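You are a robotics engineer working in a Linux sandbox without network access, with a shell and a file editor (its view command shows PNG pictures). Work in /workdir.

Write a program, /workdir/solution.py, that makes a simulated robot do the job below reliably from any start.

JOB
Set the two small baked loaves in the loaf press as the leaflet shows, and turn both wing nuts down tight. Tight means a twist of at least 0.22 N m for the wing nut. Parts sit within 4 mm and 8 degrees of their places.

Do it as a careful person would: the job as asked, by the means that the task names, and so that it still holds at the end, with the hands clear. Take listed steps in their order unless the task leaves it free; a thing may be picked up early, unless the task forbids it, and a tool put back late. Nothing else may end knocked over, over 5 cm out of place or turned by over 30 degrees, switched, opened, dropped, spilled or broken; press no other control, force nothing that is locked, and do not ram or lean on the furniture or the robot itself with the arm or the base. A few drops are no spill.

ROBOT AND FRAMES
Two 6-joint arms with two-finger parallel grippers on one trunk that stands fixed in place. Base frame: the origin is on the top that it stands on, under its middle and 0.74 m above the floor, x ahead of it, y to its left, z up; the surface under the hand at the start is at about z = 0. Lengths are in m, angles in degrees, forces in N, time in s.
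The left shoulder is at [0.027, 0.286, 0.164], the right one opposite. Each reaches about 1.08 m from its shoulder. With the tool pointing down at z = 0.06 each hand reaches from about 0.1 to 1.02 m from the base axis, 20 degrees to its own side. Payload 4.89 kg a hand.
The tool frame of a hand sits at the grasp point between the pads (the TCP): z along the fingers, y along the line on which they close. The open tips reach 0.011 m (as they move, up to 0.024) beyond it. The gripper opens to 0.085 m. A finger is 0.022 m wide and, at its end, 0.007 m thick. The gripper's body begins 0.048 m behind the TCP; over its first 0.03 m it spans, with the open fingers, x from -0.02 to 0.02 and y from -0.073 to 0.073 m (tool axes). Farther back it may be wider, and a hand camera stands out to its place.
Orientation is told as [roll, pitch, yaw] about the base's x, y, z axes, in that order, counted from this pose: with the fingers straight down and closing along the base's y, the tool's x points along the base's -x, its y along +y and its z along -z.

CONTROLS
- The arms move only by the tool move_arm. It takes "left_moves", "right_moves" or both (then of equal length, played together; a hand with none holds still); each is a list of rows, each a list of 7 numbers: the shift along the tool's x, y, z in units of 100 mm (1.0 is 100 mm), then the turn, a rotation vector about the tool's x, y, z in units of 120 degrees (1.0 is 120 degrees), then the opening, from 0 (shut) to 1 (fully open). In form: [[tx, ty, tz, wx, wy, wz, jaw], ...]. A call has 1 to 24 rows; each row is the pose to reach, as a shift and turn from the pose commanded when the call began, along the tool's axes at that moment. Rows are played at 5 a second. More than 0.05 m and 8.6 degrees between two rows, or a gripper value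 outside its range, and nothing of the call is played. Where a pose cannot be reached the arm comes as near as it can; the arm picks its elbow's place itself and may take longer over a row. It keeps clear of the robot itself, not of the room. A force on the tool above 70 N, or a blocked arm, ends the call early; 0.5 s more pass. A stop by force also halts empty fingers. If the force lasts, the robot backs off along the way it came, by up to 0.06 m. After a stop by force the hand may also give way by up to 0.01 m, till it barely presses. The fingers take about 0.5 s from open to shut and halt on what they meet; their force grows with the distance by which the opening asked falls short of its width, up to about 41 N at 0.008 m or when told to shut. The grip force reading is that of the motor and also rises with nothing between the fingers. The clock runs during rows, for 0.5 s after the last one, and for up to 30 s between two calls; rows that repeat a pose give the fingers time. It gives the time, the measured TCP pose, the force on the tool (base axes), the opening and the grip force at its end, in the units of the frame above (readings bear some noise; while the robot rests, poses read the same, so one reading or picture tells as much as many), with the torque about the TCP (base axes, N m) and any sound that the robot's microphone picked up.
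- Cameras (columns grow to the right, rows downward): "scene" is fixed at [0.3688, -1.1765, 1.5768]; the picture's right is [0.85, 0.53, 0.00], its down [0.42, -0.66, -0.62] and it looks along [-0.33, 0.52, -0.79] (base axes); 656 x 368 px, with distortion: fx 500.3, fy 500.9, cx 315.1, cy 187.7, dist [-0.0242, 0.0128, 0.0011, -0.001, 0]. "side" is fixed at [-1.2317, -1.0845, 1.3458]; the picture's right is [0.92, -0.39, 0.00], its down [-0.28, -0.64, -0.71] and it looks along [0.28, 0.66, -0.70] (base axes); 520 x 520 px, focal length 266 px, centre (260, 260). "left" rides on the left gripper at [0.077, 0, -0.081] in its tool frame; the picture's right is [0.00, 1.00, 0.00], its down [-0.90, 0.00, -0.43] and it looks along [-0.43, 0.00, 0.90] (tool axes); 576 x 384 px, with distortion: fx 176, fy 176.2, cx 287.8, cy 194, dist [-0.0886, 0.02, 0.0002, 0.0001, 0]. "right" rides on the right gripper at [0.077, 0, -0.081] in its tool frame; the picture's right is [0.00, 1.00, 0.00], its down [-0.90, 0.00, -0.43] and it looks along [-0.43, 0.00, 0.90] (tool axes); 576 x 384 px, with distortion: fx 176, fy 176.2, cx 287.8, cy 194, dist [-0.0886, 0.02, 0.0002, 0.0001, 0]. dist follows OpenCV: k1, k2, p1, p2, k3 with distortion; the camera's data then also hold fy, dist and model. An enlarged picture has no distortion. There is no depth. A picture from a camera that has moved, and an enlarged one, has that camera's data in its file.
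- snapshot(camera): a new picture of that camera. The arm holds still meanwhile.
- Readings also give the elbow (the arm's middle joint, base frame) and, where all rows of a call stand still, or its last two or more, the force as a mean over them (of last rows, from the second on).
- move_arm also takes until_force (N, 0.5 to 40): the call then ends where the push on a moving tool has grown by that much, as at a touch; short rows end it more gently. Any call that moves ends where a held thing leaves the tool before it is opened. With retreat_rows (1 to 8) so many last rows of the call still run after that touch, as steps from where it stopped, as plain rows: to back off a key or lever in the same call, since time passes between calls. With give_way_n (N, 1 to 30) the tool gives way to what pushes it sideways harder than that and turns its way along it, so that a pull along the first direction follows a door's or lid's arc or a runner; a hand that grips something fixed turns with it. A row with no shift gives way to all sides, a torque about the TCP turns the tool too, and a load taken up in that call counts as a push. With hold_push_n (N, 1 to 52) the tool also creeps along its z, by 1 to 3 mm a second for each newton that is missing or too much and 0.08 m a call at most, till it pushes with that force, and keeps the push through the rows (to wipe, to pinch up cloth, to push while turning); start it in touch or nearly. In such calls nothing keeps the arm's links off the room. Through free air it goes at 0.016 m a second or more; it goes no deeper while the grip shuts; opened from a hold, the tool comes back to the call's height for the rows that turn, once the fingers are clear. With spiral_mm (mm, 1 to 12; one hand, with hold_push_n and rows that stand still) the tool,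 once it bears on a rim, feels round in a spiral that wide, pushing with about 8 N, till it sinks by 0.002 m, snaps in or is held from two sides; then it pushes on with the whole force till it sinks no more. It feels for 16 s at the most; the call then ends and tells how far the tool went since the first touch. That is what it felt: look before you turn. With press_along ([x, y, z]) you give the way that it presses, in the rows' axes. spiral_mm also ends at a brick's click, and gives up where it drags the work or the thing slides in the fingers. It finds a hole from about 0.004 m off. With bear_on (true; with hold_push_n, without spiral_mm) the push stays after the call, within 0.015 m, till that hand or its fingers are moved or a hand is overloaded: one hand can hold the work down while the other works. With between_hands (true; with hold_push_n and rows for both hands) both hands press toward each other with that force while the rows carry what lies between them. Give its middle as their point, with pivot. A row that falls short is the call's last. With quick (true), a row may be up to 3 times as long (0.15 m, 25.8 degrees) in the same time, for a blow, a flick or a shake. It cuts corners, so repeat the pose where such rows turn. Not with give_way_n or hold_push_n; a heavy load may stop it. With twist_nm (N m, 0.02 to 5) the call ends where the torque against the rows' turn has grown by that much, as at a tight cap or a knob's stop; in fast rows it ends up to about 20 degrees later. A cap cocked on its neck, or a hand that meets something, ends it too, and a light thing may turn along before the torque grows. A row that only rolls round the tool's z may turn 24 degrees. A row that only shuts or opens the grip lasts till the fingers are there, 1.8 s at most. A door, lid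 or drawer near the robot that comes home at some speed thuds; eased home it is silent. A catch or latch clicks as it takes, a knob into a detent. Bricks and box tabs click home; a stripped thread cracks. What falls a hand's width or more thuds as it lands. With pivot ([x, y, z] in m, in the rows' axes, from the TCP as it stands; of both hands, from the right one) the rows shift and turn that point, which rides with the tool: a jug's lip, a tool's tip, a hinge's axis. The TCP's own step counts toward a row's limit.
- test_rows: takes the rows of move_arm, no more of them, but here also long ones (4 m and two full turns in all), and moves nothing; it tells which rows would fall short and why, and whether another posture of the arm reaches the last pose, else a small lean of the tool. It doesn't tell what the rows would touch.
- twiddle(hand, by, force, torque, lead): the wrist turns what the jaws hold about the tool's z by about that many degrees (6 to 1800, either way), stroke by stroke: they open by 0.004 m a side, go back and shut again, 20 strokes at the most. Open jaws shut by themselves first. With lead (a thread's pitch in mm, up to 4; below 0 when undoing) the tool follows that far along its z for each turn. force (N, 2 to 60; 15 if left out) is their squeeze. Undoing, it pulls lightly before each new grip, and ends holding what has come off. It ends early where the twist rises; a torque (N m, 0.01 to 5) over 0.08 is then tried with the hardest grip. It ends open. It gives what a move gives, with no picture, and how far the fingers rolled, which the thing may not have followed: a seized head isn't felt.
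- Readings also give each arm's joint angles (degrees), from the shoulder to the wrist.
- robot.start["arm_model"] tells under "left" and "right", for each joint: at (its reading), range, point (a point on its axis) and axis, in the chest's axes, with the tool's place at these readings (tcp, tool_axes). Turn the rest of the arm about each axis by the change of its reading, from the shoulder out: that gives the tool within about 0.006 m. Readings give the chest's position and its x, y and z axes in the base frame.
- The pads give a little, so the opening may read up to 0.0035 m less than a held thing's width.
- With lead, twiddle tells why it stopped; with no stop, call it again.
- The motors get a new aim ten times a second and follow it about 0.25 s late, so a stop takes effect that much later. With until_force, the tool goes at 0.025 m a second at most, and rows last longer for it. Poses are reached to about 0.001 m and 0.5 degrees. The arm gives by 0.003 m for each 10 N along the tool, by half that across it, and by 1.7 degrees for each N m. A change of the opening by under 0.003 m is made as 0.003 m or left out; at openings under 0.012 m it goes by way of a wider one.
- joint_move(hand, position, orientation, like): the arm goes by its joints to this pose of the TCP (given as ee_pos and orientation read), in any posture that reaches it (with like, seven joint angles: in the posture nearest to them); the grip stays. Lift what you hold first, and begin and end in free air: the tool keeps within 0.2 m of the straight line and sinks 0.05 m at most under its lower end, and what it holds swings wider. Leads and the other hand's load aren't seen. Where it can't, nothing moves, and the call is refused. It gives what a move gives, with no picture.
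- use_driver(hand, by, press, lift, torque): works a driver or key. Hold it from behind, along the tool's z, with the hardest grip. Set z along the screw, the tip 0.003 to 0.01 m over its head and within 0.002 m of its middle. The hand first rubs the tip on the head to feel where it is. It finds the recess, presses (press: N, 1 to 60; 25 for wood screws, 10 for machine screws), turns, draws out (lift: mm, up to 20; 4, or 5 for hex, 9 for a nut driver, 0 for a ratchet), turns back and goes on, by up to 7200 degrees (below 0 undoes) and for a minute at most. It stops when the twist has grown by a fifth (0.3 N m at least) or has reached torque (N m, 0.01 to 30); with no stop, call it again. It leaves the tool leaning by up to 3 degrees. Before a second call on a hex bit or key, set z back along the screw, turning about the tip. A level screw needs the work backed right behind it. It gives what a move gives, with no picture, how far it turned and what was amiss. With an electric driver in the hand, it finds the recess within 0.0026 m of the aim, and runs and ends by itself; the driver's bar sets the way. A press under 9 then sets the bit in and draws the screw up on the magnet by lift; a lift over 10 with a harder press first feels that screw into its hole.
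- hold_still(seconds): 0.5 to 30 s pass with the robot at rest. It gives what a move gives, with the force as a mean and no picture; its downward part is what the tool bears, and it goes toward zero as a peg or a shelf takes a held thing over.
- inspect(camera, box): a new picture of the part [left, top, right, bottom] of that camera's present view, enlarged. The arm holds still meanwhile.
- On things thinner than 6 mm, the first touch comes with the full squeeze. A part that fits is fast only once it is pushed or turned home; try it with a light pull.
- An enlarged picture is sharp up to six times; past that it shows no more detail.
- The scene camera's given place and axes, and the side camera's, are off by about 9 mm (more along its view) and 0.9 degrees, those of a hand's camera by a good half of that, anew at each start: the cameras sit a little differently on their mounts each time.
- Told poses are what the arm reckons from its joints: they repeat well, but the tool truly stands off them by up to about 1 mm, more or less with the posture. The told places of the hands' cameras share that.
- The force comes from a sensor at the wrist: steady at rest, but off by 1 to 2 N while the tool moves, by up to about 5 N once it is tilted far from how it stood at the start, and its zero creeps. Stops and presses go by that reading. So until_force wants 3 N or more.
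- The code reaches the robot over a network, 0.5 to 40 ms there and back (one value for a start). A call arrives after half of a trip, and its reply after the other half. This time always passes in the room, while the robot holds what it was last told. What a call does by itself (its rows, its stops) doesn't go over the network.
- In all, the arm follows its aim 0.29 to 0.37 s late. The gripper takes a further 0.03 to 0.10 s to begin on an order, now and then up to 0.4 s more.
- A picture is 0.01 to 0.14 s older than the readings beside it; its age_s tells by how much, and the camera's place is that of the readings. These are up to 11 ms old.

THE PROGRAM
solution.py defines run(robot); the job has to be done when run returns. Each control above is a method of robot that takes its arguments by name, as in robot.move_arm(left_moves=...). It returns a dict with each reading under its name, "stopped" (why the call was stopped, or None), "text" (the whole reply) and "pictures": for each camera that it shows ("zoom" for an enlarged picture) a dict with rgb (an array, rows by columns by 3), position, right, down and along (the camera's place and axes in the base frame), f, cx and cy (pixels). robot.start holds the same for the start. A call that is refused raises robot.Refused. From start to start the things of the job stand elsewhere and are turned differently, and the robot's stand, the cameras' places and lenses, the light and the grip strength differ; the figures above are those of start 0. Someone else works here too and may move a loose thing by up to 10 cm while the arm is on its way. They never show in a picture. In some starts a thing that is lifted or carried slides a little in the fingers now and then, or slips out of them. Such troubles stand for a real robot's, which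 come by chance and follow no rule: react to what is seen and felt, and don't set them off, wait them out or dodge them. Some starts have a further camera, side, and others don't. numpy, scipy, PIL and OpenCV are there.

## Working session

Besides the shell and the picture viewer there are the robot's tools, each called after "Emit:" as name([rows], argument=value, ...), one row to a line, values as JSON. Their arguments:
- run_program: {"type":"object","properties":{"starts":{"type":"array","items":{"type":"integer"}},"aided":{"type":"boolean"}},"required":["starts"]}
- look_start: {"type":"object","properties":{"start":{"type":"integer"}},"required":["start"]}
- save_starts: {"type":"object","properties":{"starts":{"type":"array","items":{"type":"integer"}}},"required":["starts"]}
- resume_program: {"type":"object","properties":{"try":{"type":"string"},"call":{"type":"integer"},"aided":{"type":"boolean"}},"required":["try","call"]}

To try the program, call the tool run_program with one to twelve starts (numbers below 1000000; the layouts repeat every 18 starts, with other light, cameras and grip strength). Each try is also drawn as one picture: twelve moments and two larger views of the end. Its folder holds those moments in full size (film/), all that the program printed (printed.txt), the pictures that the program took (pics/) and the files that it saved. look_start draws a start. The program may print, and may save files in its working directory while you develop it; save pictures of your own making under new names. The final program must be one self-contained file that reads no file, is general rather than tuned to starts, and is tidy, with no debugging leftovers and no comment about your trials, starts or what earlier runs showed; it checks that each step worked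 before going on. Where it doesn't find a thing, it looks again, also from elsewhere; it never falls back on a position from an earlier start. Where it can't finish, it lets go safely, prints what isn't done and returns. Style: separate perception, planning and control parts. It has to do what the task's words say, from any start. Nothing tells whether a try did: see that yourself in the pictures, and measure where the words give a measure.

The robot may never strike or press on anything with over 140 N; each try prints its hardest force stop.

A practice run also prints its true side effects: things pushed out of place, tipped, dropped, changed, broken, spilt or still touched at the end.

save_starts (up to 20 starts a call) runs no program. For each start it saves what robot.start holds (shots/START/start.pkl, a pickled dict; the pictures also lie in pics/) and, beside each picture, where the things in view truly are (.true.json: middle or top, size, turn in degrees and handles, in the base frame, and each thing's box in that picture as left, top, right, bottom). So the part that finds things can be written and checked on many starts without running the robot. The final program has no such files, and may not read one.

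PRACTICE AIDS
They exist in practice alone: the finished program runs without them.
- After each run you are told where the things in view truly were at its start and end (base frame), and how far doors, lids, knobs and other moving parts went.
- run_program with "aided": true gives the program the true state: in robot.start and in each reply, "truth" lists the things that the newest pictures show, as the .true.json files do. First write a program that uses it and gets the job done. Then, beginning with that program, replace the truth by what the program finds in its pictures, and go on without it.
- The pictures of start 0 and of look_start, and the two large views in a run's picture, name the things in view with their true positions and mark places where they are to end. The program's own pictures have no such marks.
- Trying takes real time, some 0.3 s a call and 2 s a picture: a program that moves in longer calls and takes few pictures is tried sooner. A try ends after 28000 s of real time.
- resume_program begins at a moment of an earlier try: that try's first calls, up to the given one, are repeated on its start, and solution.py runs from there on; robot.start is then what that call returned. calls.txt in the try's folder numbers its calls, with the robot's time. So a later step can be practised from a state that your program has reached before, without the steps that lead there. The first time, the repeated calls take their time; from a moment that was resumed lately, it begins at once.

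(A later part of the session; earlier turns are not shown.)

```bash
cd /workdir && sed -n 120,200p runs/033_start133/notes.txt | cut -c1-220
```

```text
  409 #340 PICK spacer left [151.3 334.   27.1] cost 0.0+1.3+1.5 tilt 45/45 
  417 #344   fit refit spacer 0.91 seen1.00 d [ 0.7  0.3 -0.  -0.  -0.   0. ] err[0.1 0.4 0.1] yaw0.0 tilt0.0/0
  421 #346   feel False left [-0.1  0.5  0.6] dF [-0.9  0.9  0.8]
  422 #348   fit refit spacer 0.88 seen1.00 d [ 0.2  0.1  0.  -0.  -0.   0. ] err[0.2 0.5 0.1] yaw0.0 tilt0.0/0
  422 #348   fit refit spacer 0.89 seen1.00 d [-0.1 -0.  -0.  -0.  -0.   0. ] err[0.2 0.4 0.1] yaw0.0 tilt0.0/0
  428 #353   held gap 29.5 N 39.5 F [-2.3  0.3 -1.4]
  434 #360   fit measure_base base 0.78 seen0.34 d [ 0.6  0.5  0.1 -0.  -0.2 -0. ] err[0.4 0.4 1.2] yaw0.1 tilt0.2/0
  434 #361   fit _measure_hold spacer 0.89 seen0.83 d [-0.4  0.2  0.7 -0.5  1.  -0. ] err[0.1 1.  0.9] yaw0.0 tilt1.7/1
  434 #361   in hand d [ 0.8  0.1 -0.2  0.5  0.9  0.5]
  434 #361   fit measure_host plate 0.69 seen0.16 d [ 0.3  0.3 -0.2 -0.  -0.  -0.1] err[0.6 0.4 0.2] yaw0.2 tilt0.5/0
  438 #364   fit _measure_hold spacer 0.90 seen0.83 d [-0.2  0.   0.4  0.1  0.4 -0. ] err[0.1 0.2 0.7] yaw0.0 tilt0.9/1
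  438 #364   in hand d [ 0.4 -0.  -0.1 -0.   0.5 -0. ]
  438 #364   fit measure_host plate 0.80 seen0.21 d [-0.1 -0.3  0.  -0.  -0.  -0.1] err[0.4 0.1 0.2] yaw0.2 tilt0.5/0
  442 #366   feel False left [0.2 0.1 0. ] dF [ 0.5 -0.5  0. ]
  446 #370   fit finds_seated spacer 0.95 seen1.00 d [ 1.  -0.1  0.   0.   0.2 -0. ] err[0.5 0.  0.5] yaw0.0 tilt0.6/0
  446 #370   likeness 0.30
  446 #370 >>> Setback: a spacer is not seen in its place.
  460 #384   fit measure_base base 0.78 seen0.63 d [-1.5 -0.1  0.   0.1  0.1  0.1] err[-1.   0.2  1.2] yaw0.2 tilt0.3/0
  460 #385   fit finds_seated spacer 0.85 seen0.91 d [ 0.9  0.2 -0.   0.8  0.6 -0. ] err[-0.7 -0.1  0.4] yaw0.0 tilt1.1/0
  460 #385   likeness 0.24
  460 #385 SEARCH spacer [196.7 -56.7  97.5]
  470 #401   fit misses base 0.64 seen0.53 d [-0.3  0.  -0.5  0.1 -0.   0.2] err[-1.3  0.1  0.7] yaw0.3 tilt0.4/0
  470 #401   fit misses bar 0.85 seen0.90 d [-0.7  0.1 -0.6  0.  -0.1  0.2] err[-1.3  0.9 -0.1] yaw0.2 tilt0.5/0
  470 #401   EXAMINE [195.5 -56.5 101.9] err[-1.5  0.5  4.9] yaw0.0 tilt5.8/0
  506 #426   fit misses base 0.66 seen0.26 d [-0.1 -0.1 -0.3  0.1  0.1  0. ] err[-1.  0.  1.] yaw0.2 tilt0.3/0
  506 #426 REFRESH
  547 #463   fit misses base 0.53 seen0.46 d [ 0.9 -0.2  0.3 -0.2  0.  -0.3] err[-0.1  0.3  1.5] yaw-0.2 tilt0.0/0
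  547 #463   fit misses bar 0.76 seen0.76 d [ 0.   0.2  0.3 -0.1 -0.5  0. ] err[-0.6  1.   0.8] yaw0.0 tilt0.8/0
  547 #463   fit misses washer 0.52 seen1.00 d [ 0.7 -0.3 -0.1  0.  -0.   0. ] err[-0.1  0.3  0.4] yaw0.0 tilt0.0/0
  547 #463   fit misses washer 0.54 seen1.00 d [ 1.2 -0.4 -0.   0.  -0.   0. ] err[0.3 0.4 0.7] yaw0.0 tilt0.1/0
  547 #463   fit misses wing nut 0.48 seen0.91 d [ 0.1  0.   0.  -0.1 -0.1 -0.5] err[-0.5  1.1  0.1] yaw-0.9 tilt0.3/0
  547 #463   fit misses wing nut 0.54 seen1.00 d [ 1.1 -0.5 -0.   0.  -0.1  0.3] err[0.6 0.  0.1] yaw0.4 tilt0.3/0
  547 #463   lost []
  547 #463   EXAMINE [208.  -65.3 112.6] err[11.  -8.3 15.6] yaw0.0 tilt2.4/0
  597 #507   fit misses base 0.70 seen0.55 d [ 1.4 -0.5 -0.  -0.2 -0.2 -0.1] err[ 0.1 -0.1  1.2] yaw0.1 tilt0.3/0
  597 #507   fit misses bar 0.87 seen1.00 d [ 1.1 -0.7 -0.3 -0.1 -0.   0.1] err[0.5 0.1 0.2] yaw0.1 tilt0.5/0
  597 #507   EXAMINE [197.7 -57.4  96.7] err[ 0.7 -0.4 -0.3] yaw0.0 tilt0.6/0
  694 #571   fit misses washer 0.71 seen1.00 d [ 0.7 -0.6  0.   0.  -0.  -0. ] err[-0.1  0.   0.5] yaw0.0 tilt0.0/0
  694 #571   fit misses washer 0.71 seen1.00 d [ 0.9 -0.8 -0.   0.   0.   0. ] err[0.  0.  0.7] yaw0.0 tilt0.0/0
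  694 #571   fit misses wing nut 0.73 seen1.00 d [ 0.7 -1.1 -0.   0.   0.   0.6] err[ 0.2 -0.   0.1] yaw0.2 tilt0.1/0
  694 #571   fit misses wing nut 0.77 seen1.00 d [ 0.5 -0.5 -0.   0.   0.   0.2] err[ 0.1 -0.   0.2] yaw0.2 tilt0.2/0
  694 #571   EXAMINE [309.3 103.8  48.1] err[113.3  56.8 -48.9] yaw0.0 tilt62.1/0
  755 #630   EXAMINE [ 307.3 -133.5   42.5] err[110.3 -76.5 -54.5] yaw0.0 tilt85.4/0
  802 #673   fit misses washer 0.70 seen1.00 d [ 0.9 -0.7  0.1 -0.   0.  -0. ] err[0.1 0.  0.5] yaw0.0 tilt0.0/0
  802 #673   EXAMINE [307.7 125.   42.2] err[111.7  78.  -54.8] yaw0.0 tilt86.7/0
  868 #723 >>> Setback: the left hand was stopped on its way.
  870 #725 SEARCH spacer [307.7 125.   42.2]
  879 #741   fit misses base 0.71 seen0.41 d [ 0.7 -0.4 -0.1 -0.3  0.1 -0.2] err[-0.2  0.2  1.2] yaw-0.0 tilt0.1/0
  879 #741   fit misses bar 0.87 seen0.73 d [ 0.7 -0.7 -0.2 -0.1  0.   0. ] err[0.1 0.2 0.3] yaw0.0 tilt0.4/0
  879 #741   fit misses washer 0.68 seen1.00 d [ 0.9 -0.3 -0.   0.  -0.   0. ] err[0.1 0.3 0.5] yaw0.0 tilt0.0/0
  879 #741   fit misses washer 0.66 seen1.00 d [ 0.9 -0.5 -0.  -0.  -0.  -0. ] err[0.  0.3 0.7] yaw0.0 tilt0.1/0
  879 #741   fit misses wing nut 0.65 seen1.00 d [ 0.6 -0.3 -0.1  0.   0.  -0.1] err[0.2 0.2 0.1] yaw-0.0 tilt0.3/0
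  879 #741 REFRESH
  919 #778   fit misses base 0.55 seen0.48 d [ 0.6  0.1  0.4 -0.2  0.1 -0.3] err[-0.2  0.6  1.6] yaw-0.2 tilt0.1/0
  919 #778   fit misses bar 0.67 seen0.74 d [-0.  -0.1 -0.1 -0.2 -0.2 -0. ] err[-0.6  0.8  0.4] yaw-0.0 tilt0.6/0
  919 #778   fit misses washer 0.51 seen1.00 d [ 0.7  0.  -0.2  0.  -0.   0. ] err[-0.1  0.7  0.3] yaw0.0 tilt0.0/0
  919 #778   fit misses washer 0.49 seen1.00 d [ 0.8 -0.4 -0.1 -0.  -0.  -0. ] err[-0.2  0.4  0.6] yaw0.0 tilt0.1/0
  919 #778   fit misses wing nut 0.47 seen0.94 d [ 0.1  0.1  0.  -0.2 -0.1 -0. ] err[-0.5  1.3  0.1] yaw-0.4 tilt0.3/0
  919 #778   fit misses wing nut 0.45 seen0.99 d [ 0.3  0.3  0.1  0.  -0.1  0.1] err[-0.2  0.8  0.2] yaw0.1 tilt0.3/0
  919 #778   lost ['spacer']
  962 #810   fit misses base 0.70 seen0.56 d [ 1.2 -0.3 -0.  -0.3 -0.1 -0.1] err[0.1 0.2 1.2] yaw0.1 tilt0.1/0
  962 #810   fit misses bar 0.91 seen1.00 d [ 0.9 -0.6 -0.1 -0.1  0.   0.1] err[0.3 0.3 0.4] yaw0.1 tilt0.4/0
  962 #810   EXAMINE [197.7 -57.   97. ] err[ 0.7 -0.  -0. ] yaw0.0 tilt0.1/0
 1023 #858   fit misses washer 0.72 seen1.00 d [ 0.8 -0.7  0.  -0.   0.  -0. ] err[ 0.  -0.   0.5] yaw0.0 tilt0.0/0
 1023 #858   EXAMINE [308.8 125.   44.6] err[112.8  78.  -52.4] yaw0.0 tilt79.3/0
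 1074 #898   fit misses washer 0.69 seen1.00 d [ 0.7 -0.4  0.1  0.   0.  -0. ] err[-0.1  0.3  0.6] yaw0.0 tilt0.0/0
 1074 #898   fit misses washer 0.72 seen1.00 d [ 0.8 -0.5  0.   0.   0.   0. ] err[-0.1  0.3  0.7] yaw0.0 tilt0.0/0
 1074 #898   fit misses wing nut 0.72 seen1.00 d [ 0.7 -0.9  0.   0.   0.   0.4] err[0.1 0.2 0.1] yaw-0.0 tilt0.1/0
 1074 #898   fit misses wing nut 0.76 seen1.00 d [ 0.4 -0.3  0.1  0.   0.1  0.1] err[-0.   0.2  0.2] yaw0.2 tilt0.2/0
 1074 #898   EXAMINE [309.2 105.2  47.9] err[113.2  58.2 -49.1] yaw0.0 tilt61.9/0
 1136 #957   EXAMINE [ 289.3 -133.2   41.3] err[ 92.3 -76.2 -55.7] yaw0.0 tilt87.1/0
 1191 #1004 >>> Setback: the left hand was stopped on its way.
 1194 #1006 REFRESH
 1220 #1043   fit misses base 0.56 seen0.48 d [ 0.6  0.1  0.5 -0.2  0.1 -0.3] err[-0.3  0.5  1.7] yaw-0.2 tilt0.1/0
 1220 #1043   fit misses bar 0.71 seen0.77 d [-0.1  0.2  0.3 -0.  -0.4  0. ] err[-0.8  1.   0.8] yaw0.0 tilt0.8/0
 1220 #1043   fit misses washer 0.47 seen1.00 d [-0.2  0.2  0.4 -0.   0.  -0. ] err[-1.   0.9  0.9] yaw0.0 tilt0.1/0
 1220 #1043   fit misses washer 0.49 seen0.87 d [ 0.2  0.1  0.1  0.  -0.   0. ] err[-0.7  0.8  0.8] yaw0.0 tilt0.1/0
 1220 #1043   fit misses wing nut 0.46 seen0.90 d [-0.   0.   0.1 -0.1  0.  -0.2] err[-0.6  1.1  0.2] yaw-0.6 tilt0.2/0
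 1220 #1043   fit misses wing nut 0.47 seen0.98 d [ 0.3 -0.1  0.2  0.2 -0.2  0.1] err[-0.2  0.4  0.3] yaw0.2 tilt0.5/0
 1220 #1043   lost []
 1220 #1044 PICK spacer right [196.5 -56.8  97.9] cost 0.0+0.1+0.1 tilt 1/1 
```

```bash
cd /workdir && cat src/v_handler.py
```

```text
def around(kind, T, border):
    """Corners of a box that holds a part and a border round it."""
    low, high = kind.shape.corners.min(0) - border, kind.shape.corners.max(0) + border
    return transform(T, np.array(list(itertools.product(*zip(low, high)))))


class Handler:
    """Takes parts up and sets them into their seats, one at a time."""
    # Where a blocked part is tried, along the camera's sight and across it; distances along it are seen less well.
    PROBES = 1.2 * MM * np.array(sorted(itertools.product(range(-3, 4), range(-2, 3)), key=lambda cell: np.hypot(cell[0], 1.5 * cell[1])))
    PROBES_PER_PASS = (5, 19)

    def __init__(self, mover, surveyor, planner):
        self.mover, self.surveyor, self.planner = mover, surveyor, planner
        self.arms, self.scene = mover.arms, planner.scene
        self.hand = None  # the one that worked last

    def lose(self, thing, why):
        self.scene.lose(thing)
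        raise Setback(f"a {thing.kind.name} {why}")

    def refit(self, thing, earlier=()):
        """Takes a close look at a resting part and corrects its pose."""
        view = self.surveyor.look(self.hand, around(thing.kind, thing.pose, 10 * MM))
        hold = thing.resting_belief()
        fit = self.scene.fitted(thing, [view], thing.pose, 4 * MM, hold)
        if fit.score < thing.kind.least_score:
            self.scene.refute(thing)
            raise Setback(f"a {thing.kind.name} is not where it was")
        thing.pose = self.scene.fitted(thing, [view, *earlier], fit.pose, 1.5 * MM, hold).pose if earlier else fit.pose
        return view

    def pick(self, transfer):
        """Takes a part up a little, and returns the weight that the hand then bears."""
        hand, thing, grip, stance = transfer.hand, transfer.thing, transfer.grip, transfer.pick
        self.hand, thing.pose = hand, thing.pose @ stance.variant

        def tool(height=0.0):
            return moved(self.planner.as_gripped(thing.kind, thing.pose, grip) @ grip.tool, height * stance.up)

        self.mover.park(other(hand))
        self.arms.opening[hand] = stance.opening
        self.mover.travel(hand, stance.above)
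        above = self.refit(thing)
        if distance(tool(), stance.tool) > 5 * MM or turn_between(tool(), stance.tool) > 8:
            raise Setback(f"a {thing.kind.name} lies otherwise than was planned for")
        self.arms.go(hand, tool(Planner.PICK_RISE - 0.01))
        if self.mover.feel(hand, tool(1.5 * MM), 6, 5 * MM) and distance(self.arms.aim[hand], tool()) > 4.5 * MM:
            raise Setback(f"the fingers met something on the way to a {thing.kind.name}")
        self.arms.settle(hand)
        self.refit(thing, [above])
        unloaded = self.arms.force(hand)
        self._shut(grip, tool(0.0 if grip.fallen is None else -MM))
        if self.arms.squeeze(hand) < grip.least_squeeze:
            raise Setback(f"the grip is too weak to lift a {thing.kind.name}")
        self.mover.load = Load(hand, thing, inverse(tool()) @ thing.pose, grip, transfer)
        self._check_hold()
        self.mover.slide(hand, Planner.FIRST_LIFT * EZ, 0.01)
        self._check_hold()
        return (unloaded - self.arms.force(hand))[2]

    def drag(self, drag):
        """Raises one end of the base and sets it down at the end of a trail. Where the base then lies has to be seen anew."""
        hand, tools = drag.hand, drag.tools
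        try:
            if self.pick(drag) < 4:
                raise Setback("the end of the base has not come up")
            if not self.arms.play(hand, straight(self.arms.aim[hand], tools[0], 0.01) + list(tools[1:])):
                drag.thing.pose = drag.trail[-1]
                self.mover.feel(hand, moved(drag.trail[-1] @ drag.grip.tool, -2 * MM * EZ), 7, 3 * MM)
        finally:
            self.mover.load = None
            self.scene.lose(drag.thing)
            self.arms.set_jaws(hand, drag.pick.opening)
        self.mover.slide(hand, Planner.PICK_RISE * EZ, 0.015)
        self.arms.settle(hand)

    def _shut(self, grip, tool):
        """Closes on a soft part just enough to hold it, and on anything else at first gently and then hard."""
        hand = self.hand
        self.arms.go(hand, tool @ shift(z=finger_reach(grip.width) - finger_reach(grip.width + grip.give)))
        if grip.give:
            self.arms.opening[hand] = grip.width
            self.arms.play(hand, [tool] * 3)
        else:
            for opening in (grip.width + 2 * MM, grip.width - 3 * MM, 0.0):
                self.arms.set_jaws(hand, opening)

    def _look_at_load(self):
        load = self.mover.load
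        return self.surveyor.look(load.hand, around(load.thing.kind, load.thing.pose, 8 * MM))

    def _check_hold(self):
        """Makes sure that the jaws are still on the part, and moves its record along with the hand."""
        load = self.mover.load
        thing = load.thing
        thing.pose = self.arms.pose(load.hand) @ load.in_hand
        if load.grip.give:
            held = top_likeness(thing.kind, thing.pose, self._look_at_load()) > 0.35
        elif load.grip.width < 6 * MM:
            held = self._measure_hold(self._look_at_load())
        else:
            held = abs(self.arms.gap(load.hand) - load.grip.width + MM) < 4.5 * MM
        if not held:
            self.mover.load = None
            self.lose(thing, "is not between the fingers")

    def _measure_hold(self, view):
        """Corrects the held part's pose in the hand, also if it has slid. Tells whether it is seen there."""
        load, tool = self.mover.load, view.tool
        thing, guess = load.thing, tool @ load.in_hand
        fit = self.scene.fitted(thing, [view], guess, 2.5 * MM, belief([1.5 * MM, 0.4 * MM, 0.5 * MM], [1.5, 2, 1.5], tool))
        loose = belief([5 * MM, 0.4 * MM, 5 * MM], [2, 8, 2], tool)
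        for x, z in ((0, 0), (0, 5), (0, 10), (5, 2), (-5, 2)):
            slid = self.scene.fitted(thing, [view], moved(guess, tool[:3, :3] @ [x * MM, 0, z * MM]), 5 * MM, loose)
            if slid.score > fit.score + (0.2 if slid.pose[2, 3] > guess[2, 3] + 1.5 * MM else 0.06):
                fit = slid
        if fit.score > thing.kind.least_score:
            thing.pose, load.in_hand = fit.pose, inverse(tool) @ fit.pose
        return fit.score > thing.kind.least_score

    def measure_base(self, correct=True):
        """Makes sure in a wide view that the base is still there, and corrects its pose."""
        base = self.scene.base
        view = self.surveyor.look(self.hand, around(BASE, base.pose, 10 * MM), tiles=2)
        fit = self.scene.fitted(base, [view], base.pose, 3 * MM, belief([1.5 * MM, 1.5 * MM, 0.15 * MM], [0.1, 0.1, 0.5]))
        if fit.score < BASE.least_score:
            self.lose(base, "is not where it was")
        if correct:
            self.scene.record(base, fit.pose)

    def measure_host(self, seat, view):
        """Corrects the pose of the part that carries a seat, if a close view shows enough of it."""
        aside, up, yaw = {BASE.name: (0.6, 0.15, 0.1), MOULD.name: (1.2, 0.15, 0.5), PLATE.name: (0.7, 0.7, 0.5)}[seat.host.kind.name]
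        fit = self.scene.fitted(seat.host, [view], seat.host.pose, 2.5 * MM, belief([aside * MM, aside * MM, up * MM], [0.1, 0.1, yaw]))
        if fit.score > seat.host.kind.least_score:
            self.scene.record(seat.host, fit.pose)

    def preview(self, transfer):
        """Measures a seat with the empty hand, from where the hand will stand with the part."""
        hand, seat = transfer.hand, transfer.seat
        self.mover.park(other(hand))
        self.hand, self.arms.opening[hand] = hand, transfer.grip.opening(Planner.RELEASE_SPARE)
        self.mover.travel(hand, transfer.place.above)
        self.measure_base()
        self.measure_host(seat, self.surveyor.look(hand, around(seat.kind, seat.pose, 12 * MM)))

    def _sight(self, seat, planned):
        """Measures the held part and its seat in one view, and returns the grip as it truly is."""
        load = self.mover.load
        thing = load.thing
        points = np.vstack([around(thing.kind, seat.pose @ seat.variants[0], 12 * MM), around(thing.kind, thing.pose, 8 * MM)])
        view = self.surveyor.look(self.hand, points)
        if not (planned.give or self._measure_hold(view) or seat.host is None):
            raise Setback(f"a {thing.kind.name} is not seen to be held rightly")
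        if seat.host is not None and not seat.hidden:
            self.measure_host(seat, view)
        return replace(planned, tool=inverse(unspun(load.in_hand, inverse(planned.tool)) if seat.any_turn else load.in_hand))

    def place(self, seat, planned, stance):
        """Brings the held part over a seat, lowers it in and lets it go."""
        hand, thing, hover = self.hand, self.mover.load.thing, seat.entry + (12 * MM if planned.give else 6 * MM)
        try:
            self.mover.travel(hand, stance.above)
        finally:
            self._check_hold()
        if seat.host is not None:
            self.measure_base(correct=not seat.hidden)
        grip = self._sight(seat, planned)
        for count in self.PROBES_PER_PASS:
            self._carry(seat.tool(stance.variant, grip, hover), settle=True)
            grip = self._sight(seat, planned)
            self._carry(seat.tool(stance.variant, grip, hover))
            if self._insert(seat, seat.tool(stance.variant, grip, seat.release_height(grip)), self.PROBES[:count]):
                break
        else:
            raise Setback(f"a {seat.kind.name} does not go into its place")
        self.arms.set_jaws(hand, grip.opening(Planner.RELEASE_SPARE))
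        self.mover.load = None
        sunk = min(0.0, (seat.pose @ stance.variant - thing.pose)[:3, 3] @ stance.up)
        thing.pose = thing.kind.landed(moved(thing.pose, sunk * stance.up))
        self.mover.slide(hand, stance.rise + 0.02 * stance.up, 0.015)
        self.arms.settle(hand)
        if seat.host is not None and not self.finds_seated(seat, thing):
            self.lose(thing, "is not seen in its place")

    def _carry(self, tool, settle=False):
        self.arms.go(self.hand, tool, 0.01)
        if settle:
            self.arms.settle(self.hand)
        self._check_hold()

    def _insert(self, seat, release, probes):
        """Lowers the held part to where it is let go, feeling round for the way in if it is blocked. Tells whether it got there."""
        up = seat.pose[:3, 2]
        ahead = unit(np.cross(release[:3, 1], up))

        def height():
            return (self.arms.pose(self.hand) - release)[:3, 3] @ up

        for aside in probes @ [ahead, np.cross(up, ahead)]:
            if aside.any():
                self._carry(moved(release, aside + (height() + 2.5 * MM) * up))
            self.mover.feel(self.hand, moved(release, aside - 1.5 * MM * seat.firm * up), 4, 2 * MM)
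            self._check_hold()
            if seat.host is None or height() < 2 * MM:
                return True
        return False

    def finds_seated(self, seat, thing):
        """Looks whether a part sits in a seat, and books it there if it does."""
        kind = thing.kind
        upright = [T for T in seat.pose @ kind.symmetries if T[2, 2] > 0]
        seated = unspun(seat.pose, thing.pose) if seat.any_turn else min(upright, key=lambda T: turn_between(T, thing.pose))
        view = self.surveyor.look(self.hand, around(kind, seated, 15 * MM))
        fit = self.scene.fitted(thing, [view], seated, 3 * MM, belief([1.2 * MM, 1.2 * MM, 0.4 * MM], [0.7, 0.7, 3]))
        if fit.score > kind.least_score and top_likeness(kind, fit.pose, view) > 0.4:
            self.scene.record(thing, fit.pose)
            seat.book(thing)
        return thing.placed

    def look_into(self, seat, thing):
        """Goes to see whether a part that was lost near a seat has ended in it."""
        place = seat.pose[:3, 3] + seat.entry * EZ
        self.hand = HANDS[bool(place[1] < 0)]
        if not self.surveyor.stand_over(self.hand, place, heading(seat.pose[:3, 1] * np.sign(seat.pose[0, 1])), 10, 0.17):
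            return False
        self.measure_base()
        return self.finds_seated(seat, thing)

    def unload(self):
        """Tries once more to bring the held part to the seat that it was taken for, or else puts it down."""
        load = self.mover.load
        self.hand, transfer, load.transfer = load.hand, load.transfer, None
        self.mover.park(other(load.hand))
        grip = replace(load.grip, tool=inverse(load.in_hand))
        seats = [transfer.seat] if transfer and transfer.seat.host is not None else []
        reach = self.mover.router.reach(load.hand, [load.thing])
        for seat in itertools.chain(seats, self.planner.dumps(load.thing)):
            stance = self.planner.leaving(reach, seat, grip)
            if stance and self.mover.way(load.hand, stance.above, [stance.tool]):
                return self.place(seat, grip, stance)
        self._let_down()

    def _let_down(self):
        """Lowers the held part straight down until it meets something, and leaves it there."""
        load = self.mover.load
        self.mover.feel(load.hand, moved(self.arms.aim[load.hand], -EZ * transform(load.thing.pose, load.thing.kind.skin)[:, 2].min()), 4, 5 * MM)
        self._check_hold()
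        self.arms.set_jaws(load.hand, load.grip.opening(Planner.RELEASE_SPARE))
        self.mover.load = None
        self.lose(load.thing, "had to be put down where it was")

    def withdraw(self):
        """Frees the working hand after a setback."""
        hand = self.hand
        if hand is None:
            return
        if self.mover.load is None and self.arms.opening[hand] < self.arms.gap(hand) + MM:
            self.arms.set_jaws(hand, self.arms.gap(hand) + 0.012)
        if self.arms.aim[hand][2, 3] < 0.25:
            self.mover.slide(hand, 0.045 * EZ)
        self.arms.settle(hand)
        if self.mover.load:
            self._check_hold()
```

```bash
cd /workdir && cat src/s_arms.py src/t_mover.py src/u_surveyor.py
```

```text
# ======================================================================================
# Control: moving the arms and taking pictures
# ======================================================================================

class Setback(Exception):
    """Something has not worked out, and may be tried again."""


class Unfinished(Exception):
    """A step of the job cannot be done."""


class Arms:
    """Both arms. Keeps the latest readings, and the poses and openings that were commanded."""
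    ROWS_PER_CALL, RESUMPTIONS = 24, 6

    def __init__(self, robot):
        self.robot, self.reading = robot, robot.start
        self.aim = {hand: self.pose(hand) for hand in HANDS}
        self.opening = {hand: min(self.gap(hand), FULL_OPENING) for hand in HANDS}

    def pose(self, hand):
        rotation = Rotation.from_euler("xyz", self.reading[f"{hand}_orientation"], degrees=True).as_matrix()
        return pose(rotation, self.reading[f"{hand}_ee_pos"]) @ DOWN

    def gap(self, hand):
        return self.reading[f"{hand}_finger_gap"]

    def squeeze(self, hand):
        return self.reading[f"{hand}_grip_force"]

    def force(self, hand):
        return np.array(self.reading[f"{hand}_contact_force"])

    def torque(self, hand):
        return np.array(self.reading[f"{hand}_ft_torque"])

    def play(self, hand, path, **options):
        """Plays a list of tool poses. Returns why it was stopped, or None.

        The robot may take a light grip for a lost one; the move then goes on.
        """
        resumptions = 0
        while path:
            calls = -(-len(path) // self.ROWS_PER_CALL)
            rows = path[:len(path) // calls]
            stopped, done = self._call(hand, rows, options), len(rows)
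            if stopped:
                resumptions += 1
                if "left the tool" not in stopped or self.opening[hand] == 0 or resumptions > self.RESUMPTIONS:
                    return stopped
                done = np.argmin([distance(T, self.aim[hand]) / ROW_STEP + turn_between(T, self.aim[hand]) / ROW_TURN for T in rows])
            path = path[done:]
        return None

    def can_play(self, hand, path):
        """Whether the robot itself expects to reach each of a few poses, one after the other."""
        try:
            reply = self.robot.test_rows(**self._rows(hand, path))
        except self.robot.Refused:
            return True
        return "every row is in reach" in reply["text"]

    def _call(self, hand, path, options):
        try:
            self.reading = self.robot.move_arm(**self._rows(hand, path), **options)
        except self.robot.Refused as refusal:
            raise Setback(f"the robot refused a move: {refusal}") from refusal
        stopped, now = self.reading["stopped"], self.pose(hand)
        slack = 1 if "out of reach" in self.reading["text"] else 4
        if stopped and "on the row's line" in stopped:
            self.aim[hand] = nearest_on_path([self.aim[hand]] + path, now)
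        elif stopped or "hold_push_n" in options:
            self.aim[hand] = now
        elif distance(now, path[-1]) > 3 * MM * slack or turn_between(now, path[-1]) > 1.5 * slack:
            self.aim[hand] = now
            raise Setback(f"the {hand} hand fell short of its aim")
        else:
            self.aim[hand] = path[-1]
        return stopped

    def _rows(self, hand, path):
        """The rows for a list of tool poses. Their turns count on past a half turn, as the wrist does."""
        rows, turned = [], np.zeros(3)
        for T in path:
            step = inverse(self.aim[hand]) @ T
            vector = np.degrees(rotation_vector(step))
            turned = min((vector + laps * 360 * unit(vector) for laps in (0, -1, 1)), key=lambda v: np.linalg.norm(v - turned))
            rows.append(np.r_[step[:3, 3] / 0.1, turned / 120, self.opening[hand] / FULL_OPENING].tolist())
        return {f"{hand}_moves": rows}

    def go(self, hand, target, step=0.03, **options):
        """Moves the tool straight to a pose."""
        return self.play(hand, straight(self.aim[hand], target, step), **options)

    def set_jaws(self, hand, opening):
        self.opening[hand] = float(np.clip(opening, 0, FULL_OPENING))
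        return self.play(hand, [self.aim[hand]])

    def rest(self, seconds=0.5):
        self.reading = self.robot.hold_still(seconds=seconds)

    def settle(self, hand):
        """Lets a free hand come to rest, and corrects the record of its commanded pose."""
        self.rest()
        self.aim[hand] = blend(self.aim[hand], self.pose(hand), [0.4])[0]


class HandCamera:
    """The camera on one hand, with the mount that places it on the tool."""
    SHARP_ZOOM = 6

    def __init__(self, arms, hand):
        self.arms, self.hand = arms, hand
        picture = arms.robot.start["pictures"][hand]
        self.size = np.array(picture["rgb"].shape[1::-1])
        self.lens = np.array([[picture["f"], 0, picture["cx"]], [0, picture.get("fy", picture["f"]), picture["cy"]], [0, 0, 1]])
        self.distortion = np.array(picture.get("dist", np.zeros(5)), float)
        self.mount = inverse(arms.pose(hand)) @ pose(self._told_axes(picture), picture["position"])
        self.told_mount, self.green = self.mount, np.array(PLAIN_GREEN)

    @staticmethod
    def _told_axes(picture):
        return Rotation.from_matrix(np.array([picture["right"], picture["down"], picture["along"]]).T).as_matrix()

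    def enlarge(self, middle, zoom):
        """A view of the part of the picture round a pixel."""
        half = self.size / 2 / np.clip(zoom, 1, self.SHARP_ZOOM)
        middle = np.clip(middle, half, self.size - half)
        box = np.round(np.r_[middle - half, middle + half]).astype(int).tolist()
        picture = self.arms.robot.inspect(camera=self.hand, box=box)["pictures"]["zoom"]
        tool = pose(self._told_axes(picture) @ self.told_mount[:3, :3].T, self.arms.pose(self.hand)[:3, 3])
        return View(picture["rgb"], picture["f"], (picture["cx"] - 0.5, picture["cy"] - 0.5), tool, self.mount)

    def _pixel_box(self, points, border):
        local = transform(inverse(self.arms.pose(self.hand) @ self.mount), points)
        local[:, 2] = np.maximum(local[:, 2], 0.02)
        local[:, :2] = np.clip(local[:, :2], -2 * local[:, 2:], 2 * local[:, 2:])
        pixels = cv2.projectPoints(local, np.zeros(3), np.zeros(3), self.lens, self.distortion)[0][:, 0]
        return np.clip(pixels.min(0) - border, 0, self.size), np.clip(pixels.max(0) + border, 0, self.size)

    def look_at(self, points, tiles=1):
        """The most enlarged view that shows all the points, stitched from tiles x tiles pictures."""
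        low, high = self._pixel_box(points, border=5)
        span = np.maximum(high - low, 1) / tiles
        zoom = (self.size / (span + 6 * (tiles > 1))).min()
        views = [self.enlarge(low + span * (np.array(place) + 0.5), zoom) for place in np.ndindex(tiles, tiles)]
        view = views[0] if tiles == 1 else stitched(views)
        view.green = self.green
        view.add_screen(hand_shape(round(self.arms.gap(self.hand), 3)), view.tool)
        return view


class Mover:
    """Takes one hand at a time along planned routes, with the other one out of the way."""
    ROUTES_TRIED = 6

    def __init__(self, arms, router):
        self.arms, self.router = arms, router
        self.load = None

    def _routes(self, hand, target):
        load = self.load if self.load and self.load.hand == hand else None
        gap = max(self.arms.gap(hand), self.arms.opening[hand])
        return itertools.islice(self.router.routes(hand, self.arms.aim, target, gap, load), self.ROUTES_TRIED)

    def way(self, hand, target, onward=()):
        """A route to a pose that the robot expects to manage, as it does the poses after it; or None."""
        room = Arms.ROWS_PER_CALL - len(onward)
        return next((path for path in self._routes(hand, target) if self.arms.can_play(hand, thinned(path, room) + list(onward))), None)

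    def travel(self, hand, target):
        """Goes to a pose and comes to rest there."""
        path = self.way(hand, target)
        if path is None:
            raise Setback(f"the {hand} hand finds no free way")
        stopped = self.arms.play(hand, path)
        self.arms.settle(hand)
        if stopped:
            raise Setback(f"the {hand} hand was stopped on its way")

    def park(self, hand):
        if distance(self.arms.aim[hand], PARKED[hand]) > 0.01:
            self.travel(hand, PARKED[hand])

    def rehearses(self, transfer):
        """Whether there are ways for the whole of a transfer."""
        hand, pick, place = transfer.hand, transfer.pick, transfer.place
        self.park(other(hand))
        load = Load(hand, transfer.thing, inverse(transfer.grip.tool), transfer.grip)
        lifted = {**self.arms.aim, hand: moved(pick.tool, Planner.FIRST_LIFT * EZ)}
        carries = itertools.islice(self.router.routes(hand, lifted, place.above, load.grip.width, load), 2)
        return any(self.way(hand, pick.above, [pick.tool, *thinned(carry, 12), place.tool]) for carry in carries)

    def slide(self, hand, offset, step=0.03):
        """Moves the tool straight by an offset."""
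        self.arms.go(hand, moved(self.arms.aim[hand], offset), step)

    def feel(self, hand, target, force, step):
        """Moves slowly towards a pose; tells whether it met something on the way."""
        return bool(self.arms.go(hand, target, step, until_force=force))


def vantage(camera, point, yaw, lean, length):
    """The tool pose that sets a hand's camera at a distance from a point."""
    axes = turn(EZ, yaw) @ turn(EY, lean) @ DOWN
    return moved(axes, point - transform(axes, camera.mount[:3, 3] + length * EZ))


class Surveyor:
    """Moves the hand cameras about to calibrate them and to find things."""
    OVERLOOKS = {"left": ((0.46, 0.23), (0.26, 0.29)), "right": ((0.46, -0.18), (0.26, -0.25))}
    HALVES = {"left": (-0.04, 0.54), "right": (-0.5, 0.1)}
    SIDES = {"left": 1, "right": -1}
    CALIBRATION_SIGHTS = ((90, 10), (20, 30), (-20, -25), (-90, 25))  # yaw and lean
    SEARCH_SIGHTS, CLOSE_SIGHTS = ((-90, 10), (0, -12)), ((90, 24), (0, -26), (-90, 24))
    SWEEP = [np.array([x, y, 0.02]) for x in (0.2, 0.45, 0.68) for y in (-0.48, -0.24, 0.0, 0.24, 0.48)]
    GOOD_CALIBRATION = 0.5
    HEIGHTS = (0.4, 0.36, 0.43)

    def __init__(self, mover, cameras, scene):
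        self.mover, self.cameras, self.scene = mover, cameras, scene
        self.heights = itertools.cycle(self.HEIGHTS)
        self.calibrated = False
        self.missed = set()  # the parts that have been searched for everywhere in vain

    def look(self, hand, points, tiles=1):
        view = self.cameras[hand].look_at(points, tiles)
        if self.scene.leaflet is not None:
            view.add_screen(LEAFLET_SHAPE, self.scene.leaflet)
        return view

    def _look_past_load(self, hand, points):
        view, load = self.look(hand, points, tiles=2), self.mover.load
        if load and load.hand == hand:
            view.add_screen(load.thing.kind.shape, view.tool @ load.in_hand)
        return view

    def overlook(self):
        """For each hand, views of its half of the table, from another height than the last time."""
        views, height = {}, next(self.heights)
        for hand, spots in self.OVERLOOKS.items():
            corners = np.array([(x, y, 0.02) for x in Scene.REGION[:2] for y in self.HALVES[hand]])
            views[hand] = []
            for x, y in spots:
                self.mover.travel(hand, shift(x, y, height) @ turn(EZ, -90 * self.SIDES[hand]) @ DOWN)
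                views[hand].append(self._look_past_load(hand, corners))
            self.mover.park(hand)
        return views

    def survey(self):
        """Finds the board, calibrates both cameras on the bar, and then finds all the parts."""
        self.scene.leaflet = None
        by_hand = self.overlook()
        views = by_hand["left"] + by_hand["right"]
        for hand in HANDS:
            self.cameras[hand].green = board_hue(by_hand[hand])
            for view in by_hand[hand]:
                view.green = self.cameras[hand].green
        self._find_furniture(views)
        bar = Finder(BAR, views, Scene.REGION, self.scene).rough_pose()
        if bar is None:
            raise Setback("the bar is not in sight")
        for hand in HANDS:
            self._calibrate(hand, bar, by_hand[hand])
        self._find_furniture(views)
        for view in views:
            view.add_screen(LEAFLET_SHAPE, self.scene.leaflet)
        self._find_lost(self.scene.things, views, Scene.REGION)
        self.scene.pegs = [PEG_SOLID.at(shift(*washer.middle[:2])) for washer in self.scene.of_kind(WASHER) if not washer.lost]
        self.calibrated = True

    def _find_furniture(self, views):
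        board = find_board(views, Scene.REGION)
        if board is None:
            raise Setback("the board is not in sight")
        self.scene.board, self.scene.leaflet = board, find_leaflet(views, board)

    def _find_lost(self, things, views, region):
        """Checks the loose parts that the views show, and finds the given lost ones and those that have gone from their places."""
        scene, held = self.scene, self.mover.load and self.mover.load.thing
        loose = [thing for thing in scene.things if thing is not held and (thing is scene.base or not thing.placed)]
        gone = [thing for thing in loose if not thing.lost and Finder(thing.kind, views, region, scene).misses(thing)]
        for thing in gone:
            scene.lose(thing)
        for kind in KINDS:
            wanted = [thing for thing in loose if thing.kind is kind and thing.lost and thing in [*things, *gone]]
            for T in Finder(kind, views, region, scene).find(len(wanted)):
                nearest = min((thing for thing in wanted if thing.lost), key=lambda thing: thing.pose is not None and distance(thing.pose, T))
                scene.record(nearest, T)

    def _calibrate(self, hand, bar, overlooks):
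        camera, middle = self.cameras[hand], transform(bar, BAR.middle)
        around = transform(bar, block(310, 90, 0, 14))
        views = [self.look(hand, around) for _ in self._stations(hand, middle, self.CALIBRATION_SIGHTS, 0.26)]
        if len(views) < 3:
            raise Setback("there is no room to look at the bar")
        hold, best = belief([0.01, 0.01, 0.1 * MM], [0.05, 0.05, 3]), (None, 0.0)
        for offset in [0 * EX] + [7 * MM * sign * axis for axis in (EX, EY, EZ) for sign in (-1, 1)]:
            found = calibrated_mount(camera.told_mount, moved(camera.told_mount, offset), views + overlooks, BAR.shape, bar, hold)
            best = max(best, found, key=lambda entry: entry[1])
        if best[1] < self.GOOD_CALIBRATION:
            raise Setback(f"the {hand} camera's views do not agree")
        camera.mount = best[0]
        for view in overlooks:
            view.remount(camera.mount)

    def stand_over(self, hand, point, yaw, lean, length):
        """Brings a camera as near to a wanted vantage as the room allows. Tells whether there is room at all."""
        self.mover.park(other(hand))
        reach = self.mover.router.reach(hand, floor=self.scene.unknown_height())
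        inward = unit(np.array([0.36, 0.15 * self.SIDES[hand], point[2]]) - point)
        for pull, swerve, share, extra in itertools.product((0, 0.06, 0.12, 0.2), (0, 30, -30, 180), (1, 0.6, 0), (0, 0.02, 0.04, 0.07)):
            T = vantage(self.cameras[hand], point + pull * inward, yaw + swerve, share * lean, length + extra)
            if reach.check(T[None], self.mover.arms.opening[hand])[1][0] > 8 * MM and self.mover.way(hand, T):
                self.mover.travel(hand, T)
                return True
        return False

    def _stations(self, hand, point, sights, length):
        """Takes a camera to each of the sights of a point for which there is room."""
        return (yaw for yaw, lean in sights if self.stand_over(hand, point, self.SIDES[hand] * yaw, lean, length))

    def _look_round(self, place, reach, sights, length):
        """Views of the region round a place, and that region."""
        hand, region = HANDS[bool(place[1] < self.scene.board[1, 3])], square(place, reach)
        corners = np.array([(x, y, z) for x in region[:2] for y in region[2:] for z in (0, place[2] + 0.02)])
        return [self._look_past_load(hand, corners) for _ in self._stations(hand, place, sights, length)], region

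    def _search_round(self, thing, place):
        views, region = self._look_round(place * [1, 1, 0] + 0.02 * EZ, 0.12 + thing.kind.radius, self.SEARCH_SIGHTS, 0.33)
        if views:
            self._find_lost([thing], views, region)

    def _examine(self, thing):
        """Finds a part anew in close views from all round it, which show better how it lies."""
        radius = thing.kind.radius
        views, region = self._look_round(thing.middle, radius + 0.03, self.CLOSE_SIGHTS, 0.17 + 0.6 * radius)
        if len(views) > 1:
            self.scene.lose(thing)
            self._find_lost([thing], views, region)
            if thing.lost:
                self.scene.refute(thing)

    def search(self, thing):
        """Looks for a lost part: round where it was last seen, then over the whole table, and then place by place."""
        last = transform(self.scene.board, 0 * EZ) if thing.pose is None else thing.middle
        places = sorted(self.SWEEP, key=lambda place: np.linalg.norm(place - last))
        for place in [last] * (thing.pose is not None) + [None] + places:
            if place is None:
                self.refresh()
            else:
                self._search_round(thing, place)
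            if not thing.lost:
                self._examine(thing)
            if not thing.lost:
                return
        failure = Unfinished if thing in self.missed else Setback
        self.missed.add(thing)
        raise failure(f"a {thing.kind.name} is not to be found")

    def refresh(self):
        """Looks over the whole table for the board and all the loose parts."""
        for hand in HANDS:
            self.mover.park(hand)
        views = sum(self.overlook().values(), [])
        board = find_board(views, Scene.REGION)
        if board is not None and (distance(board, self.scene.board) > 5 * MM or turn_between(board, self.scene.board) > 1.5):
            self.scene.move_board(board)
        self._find_lost(self.scene.things, views, Scene.REGION)
```

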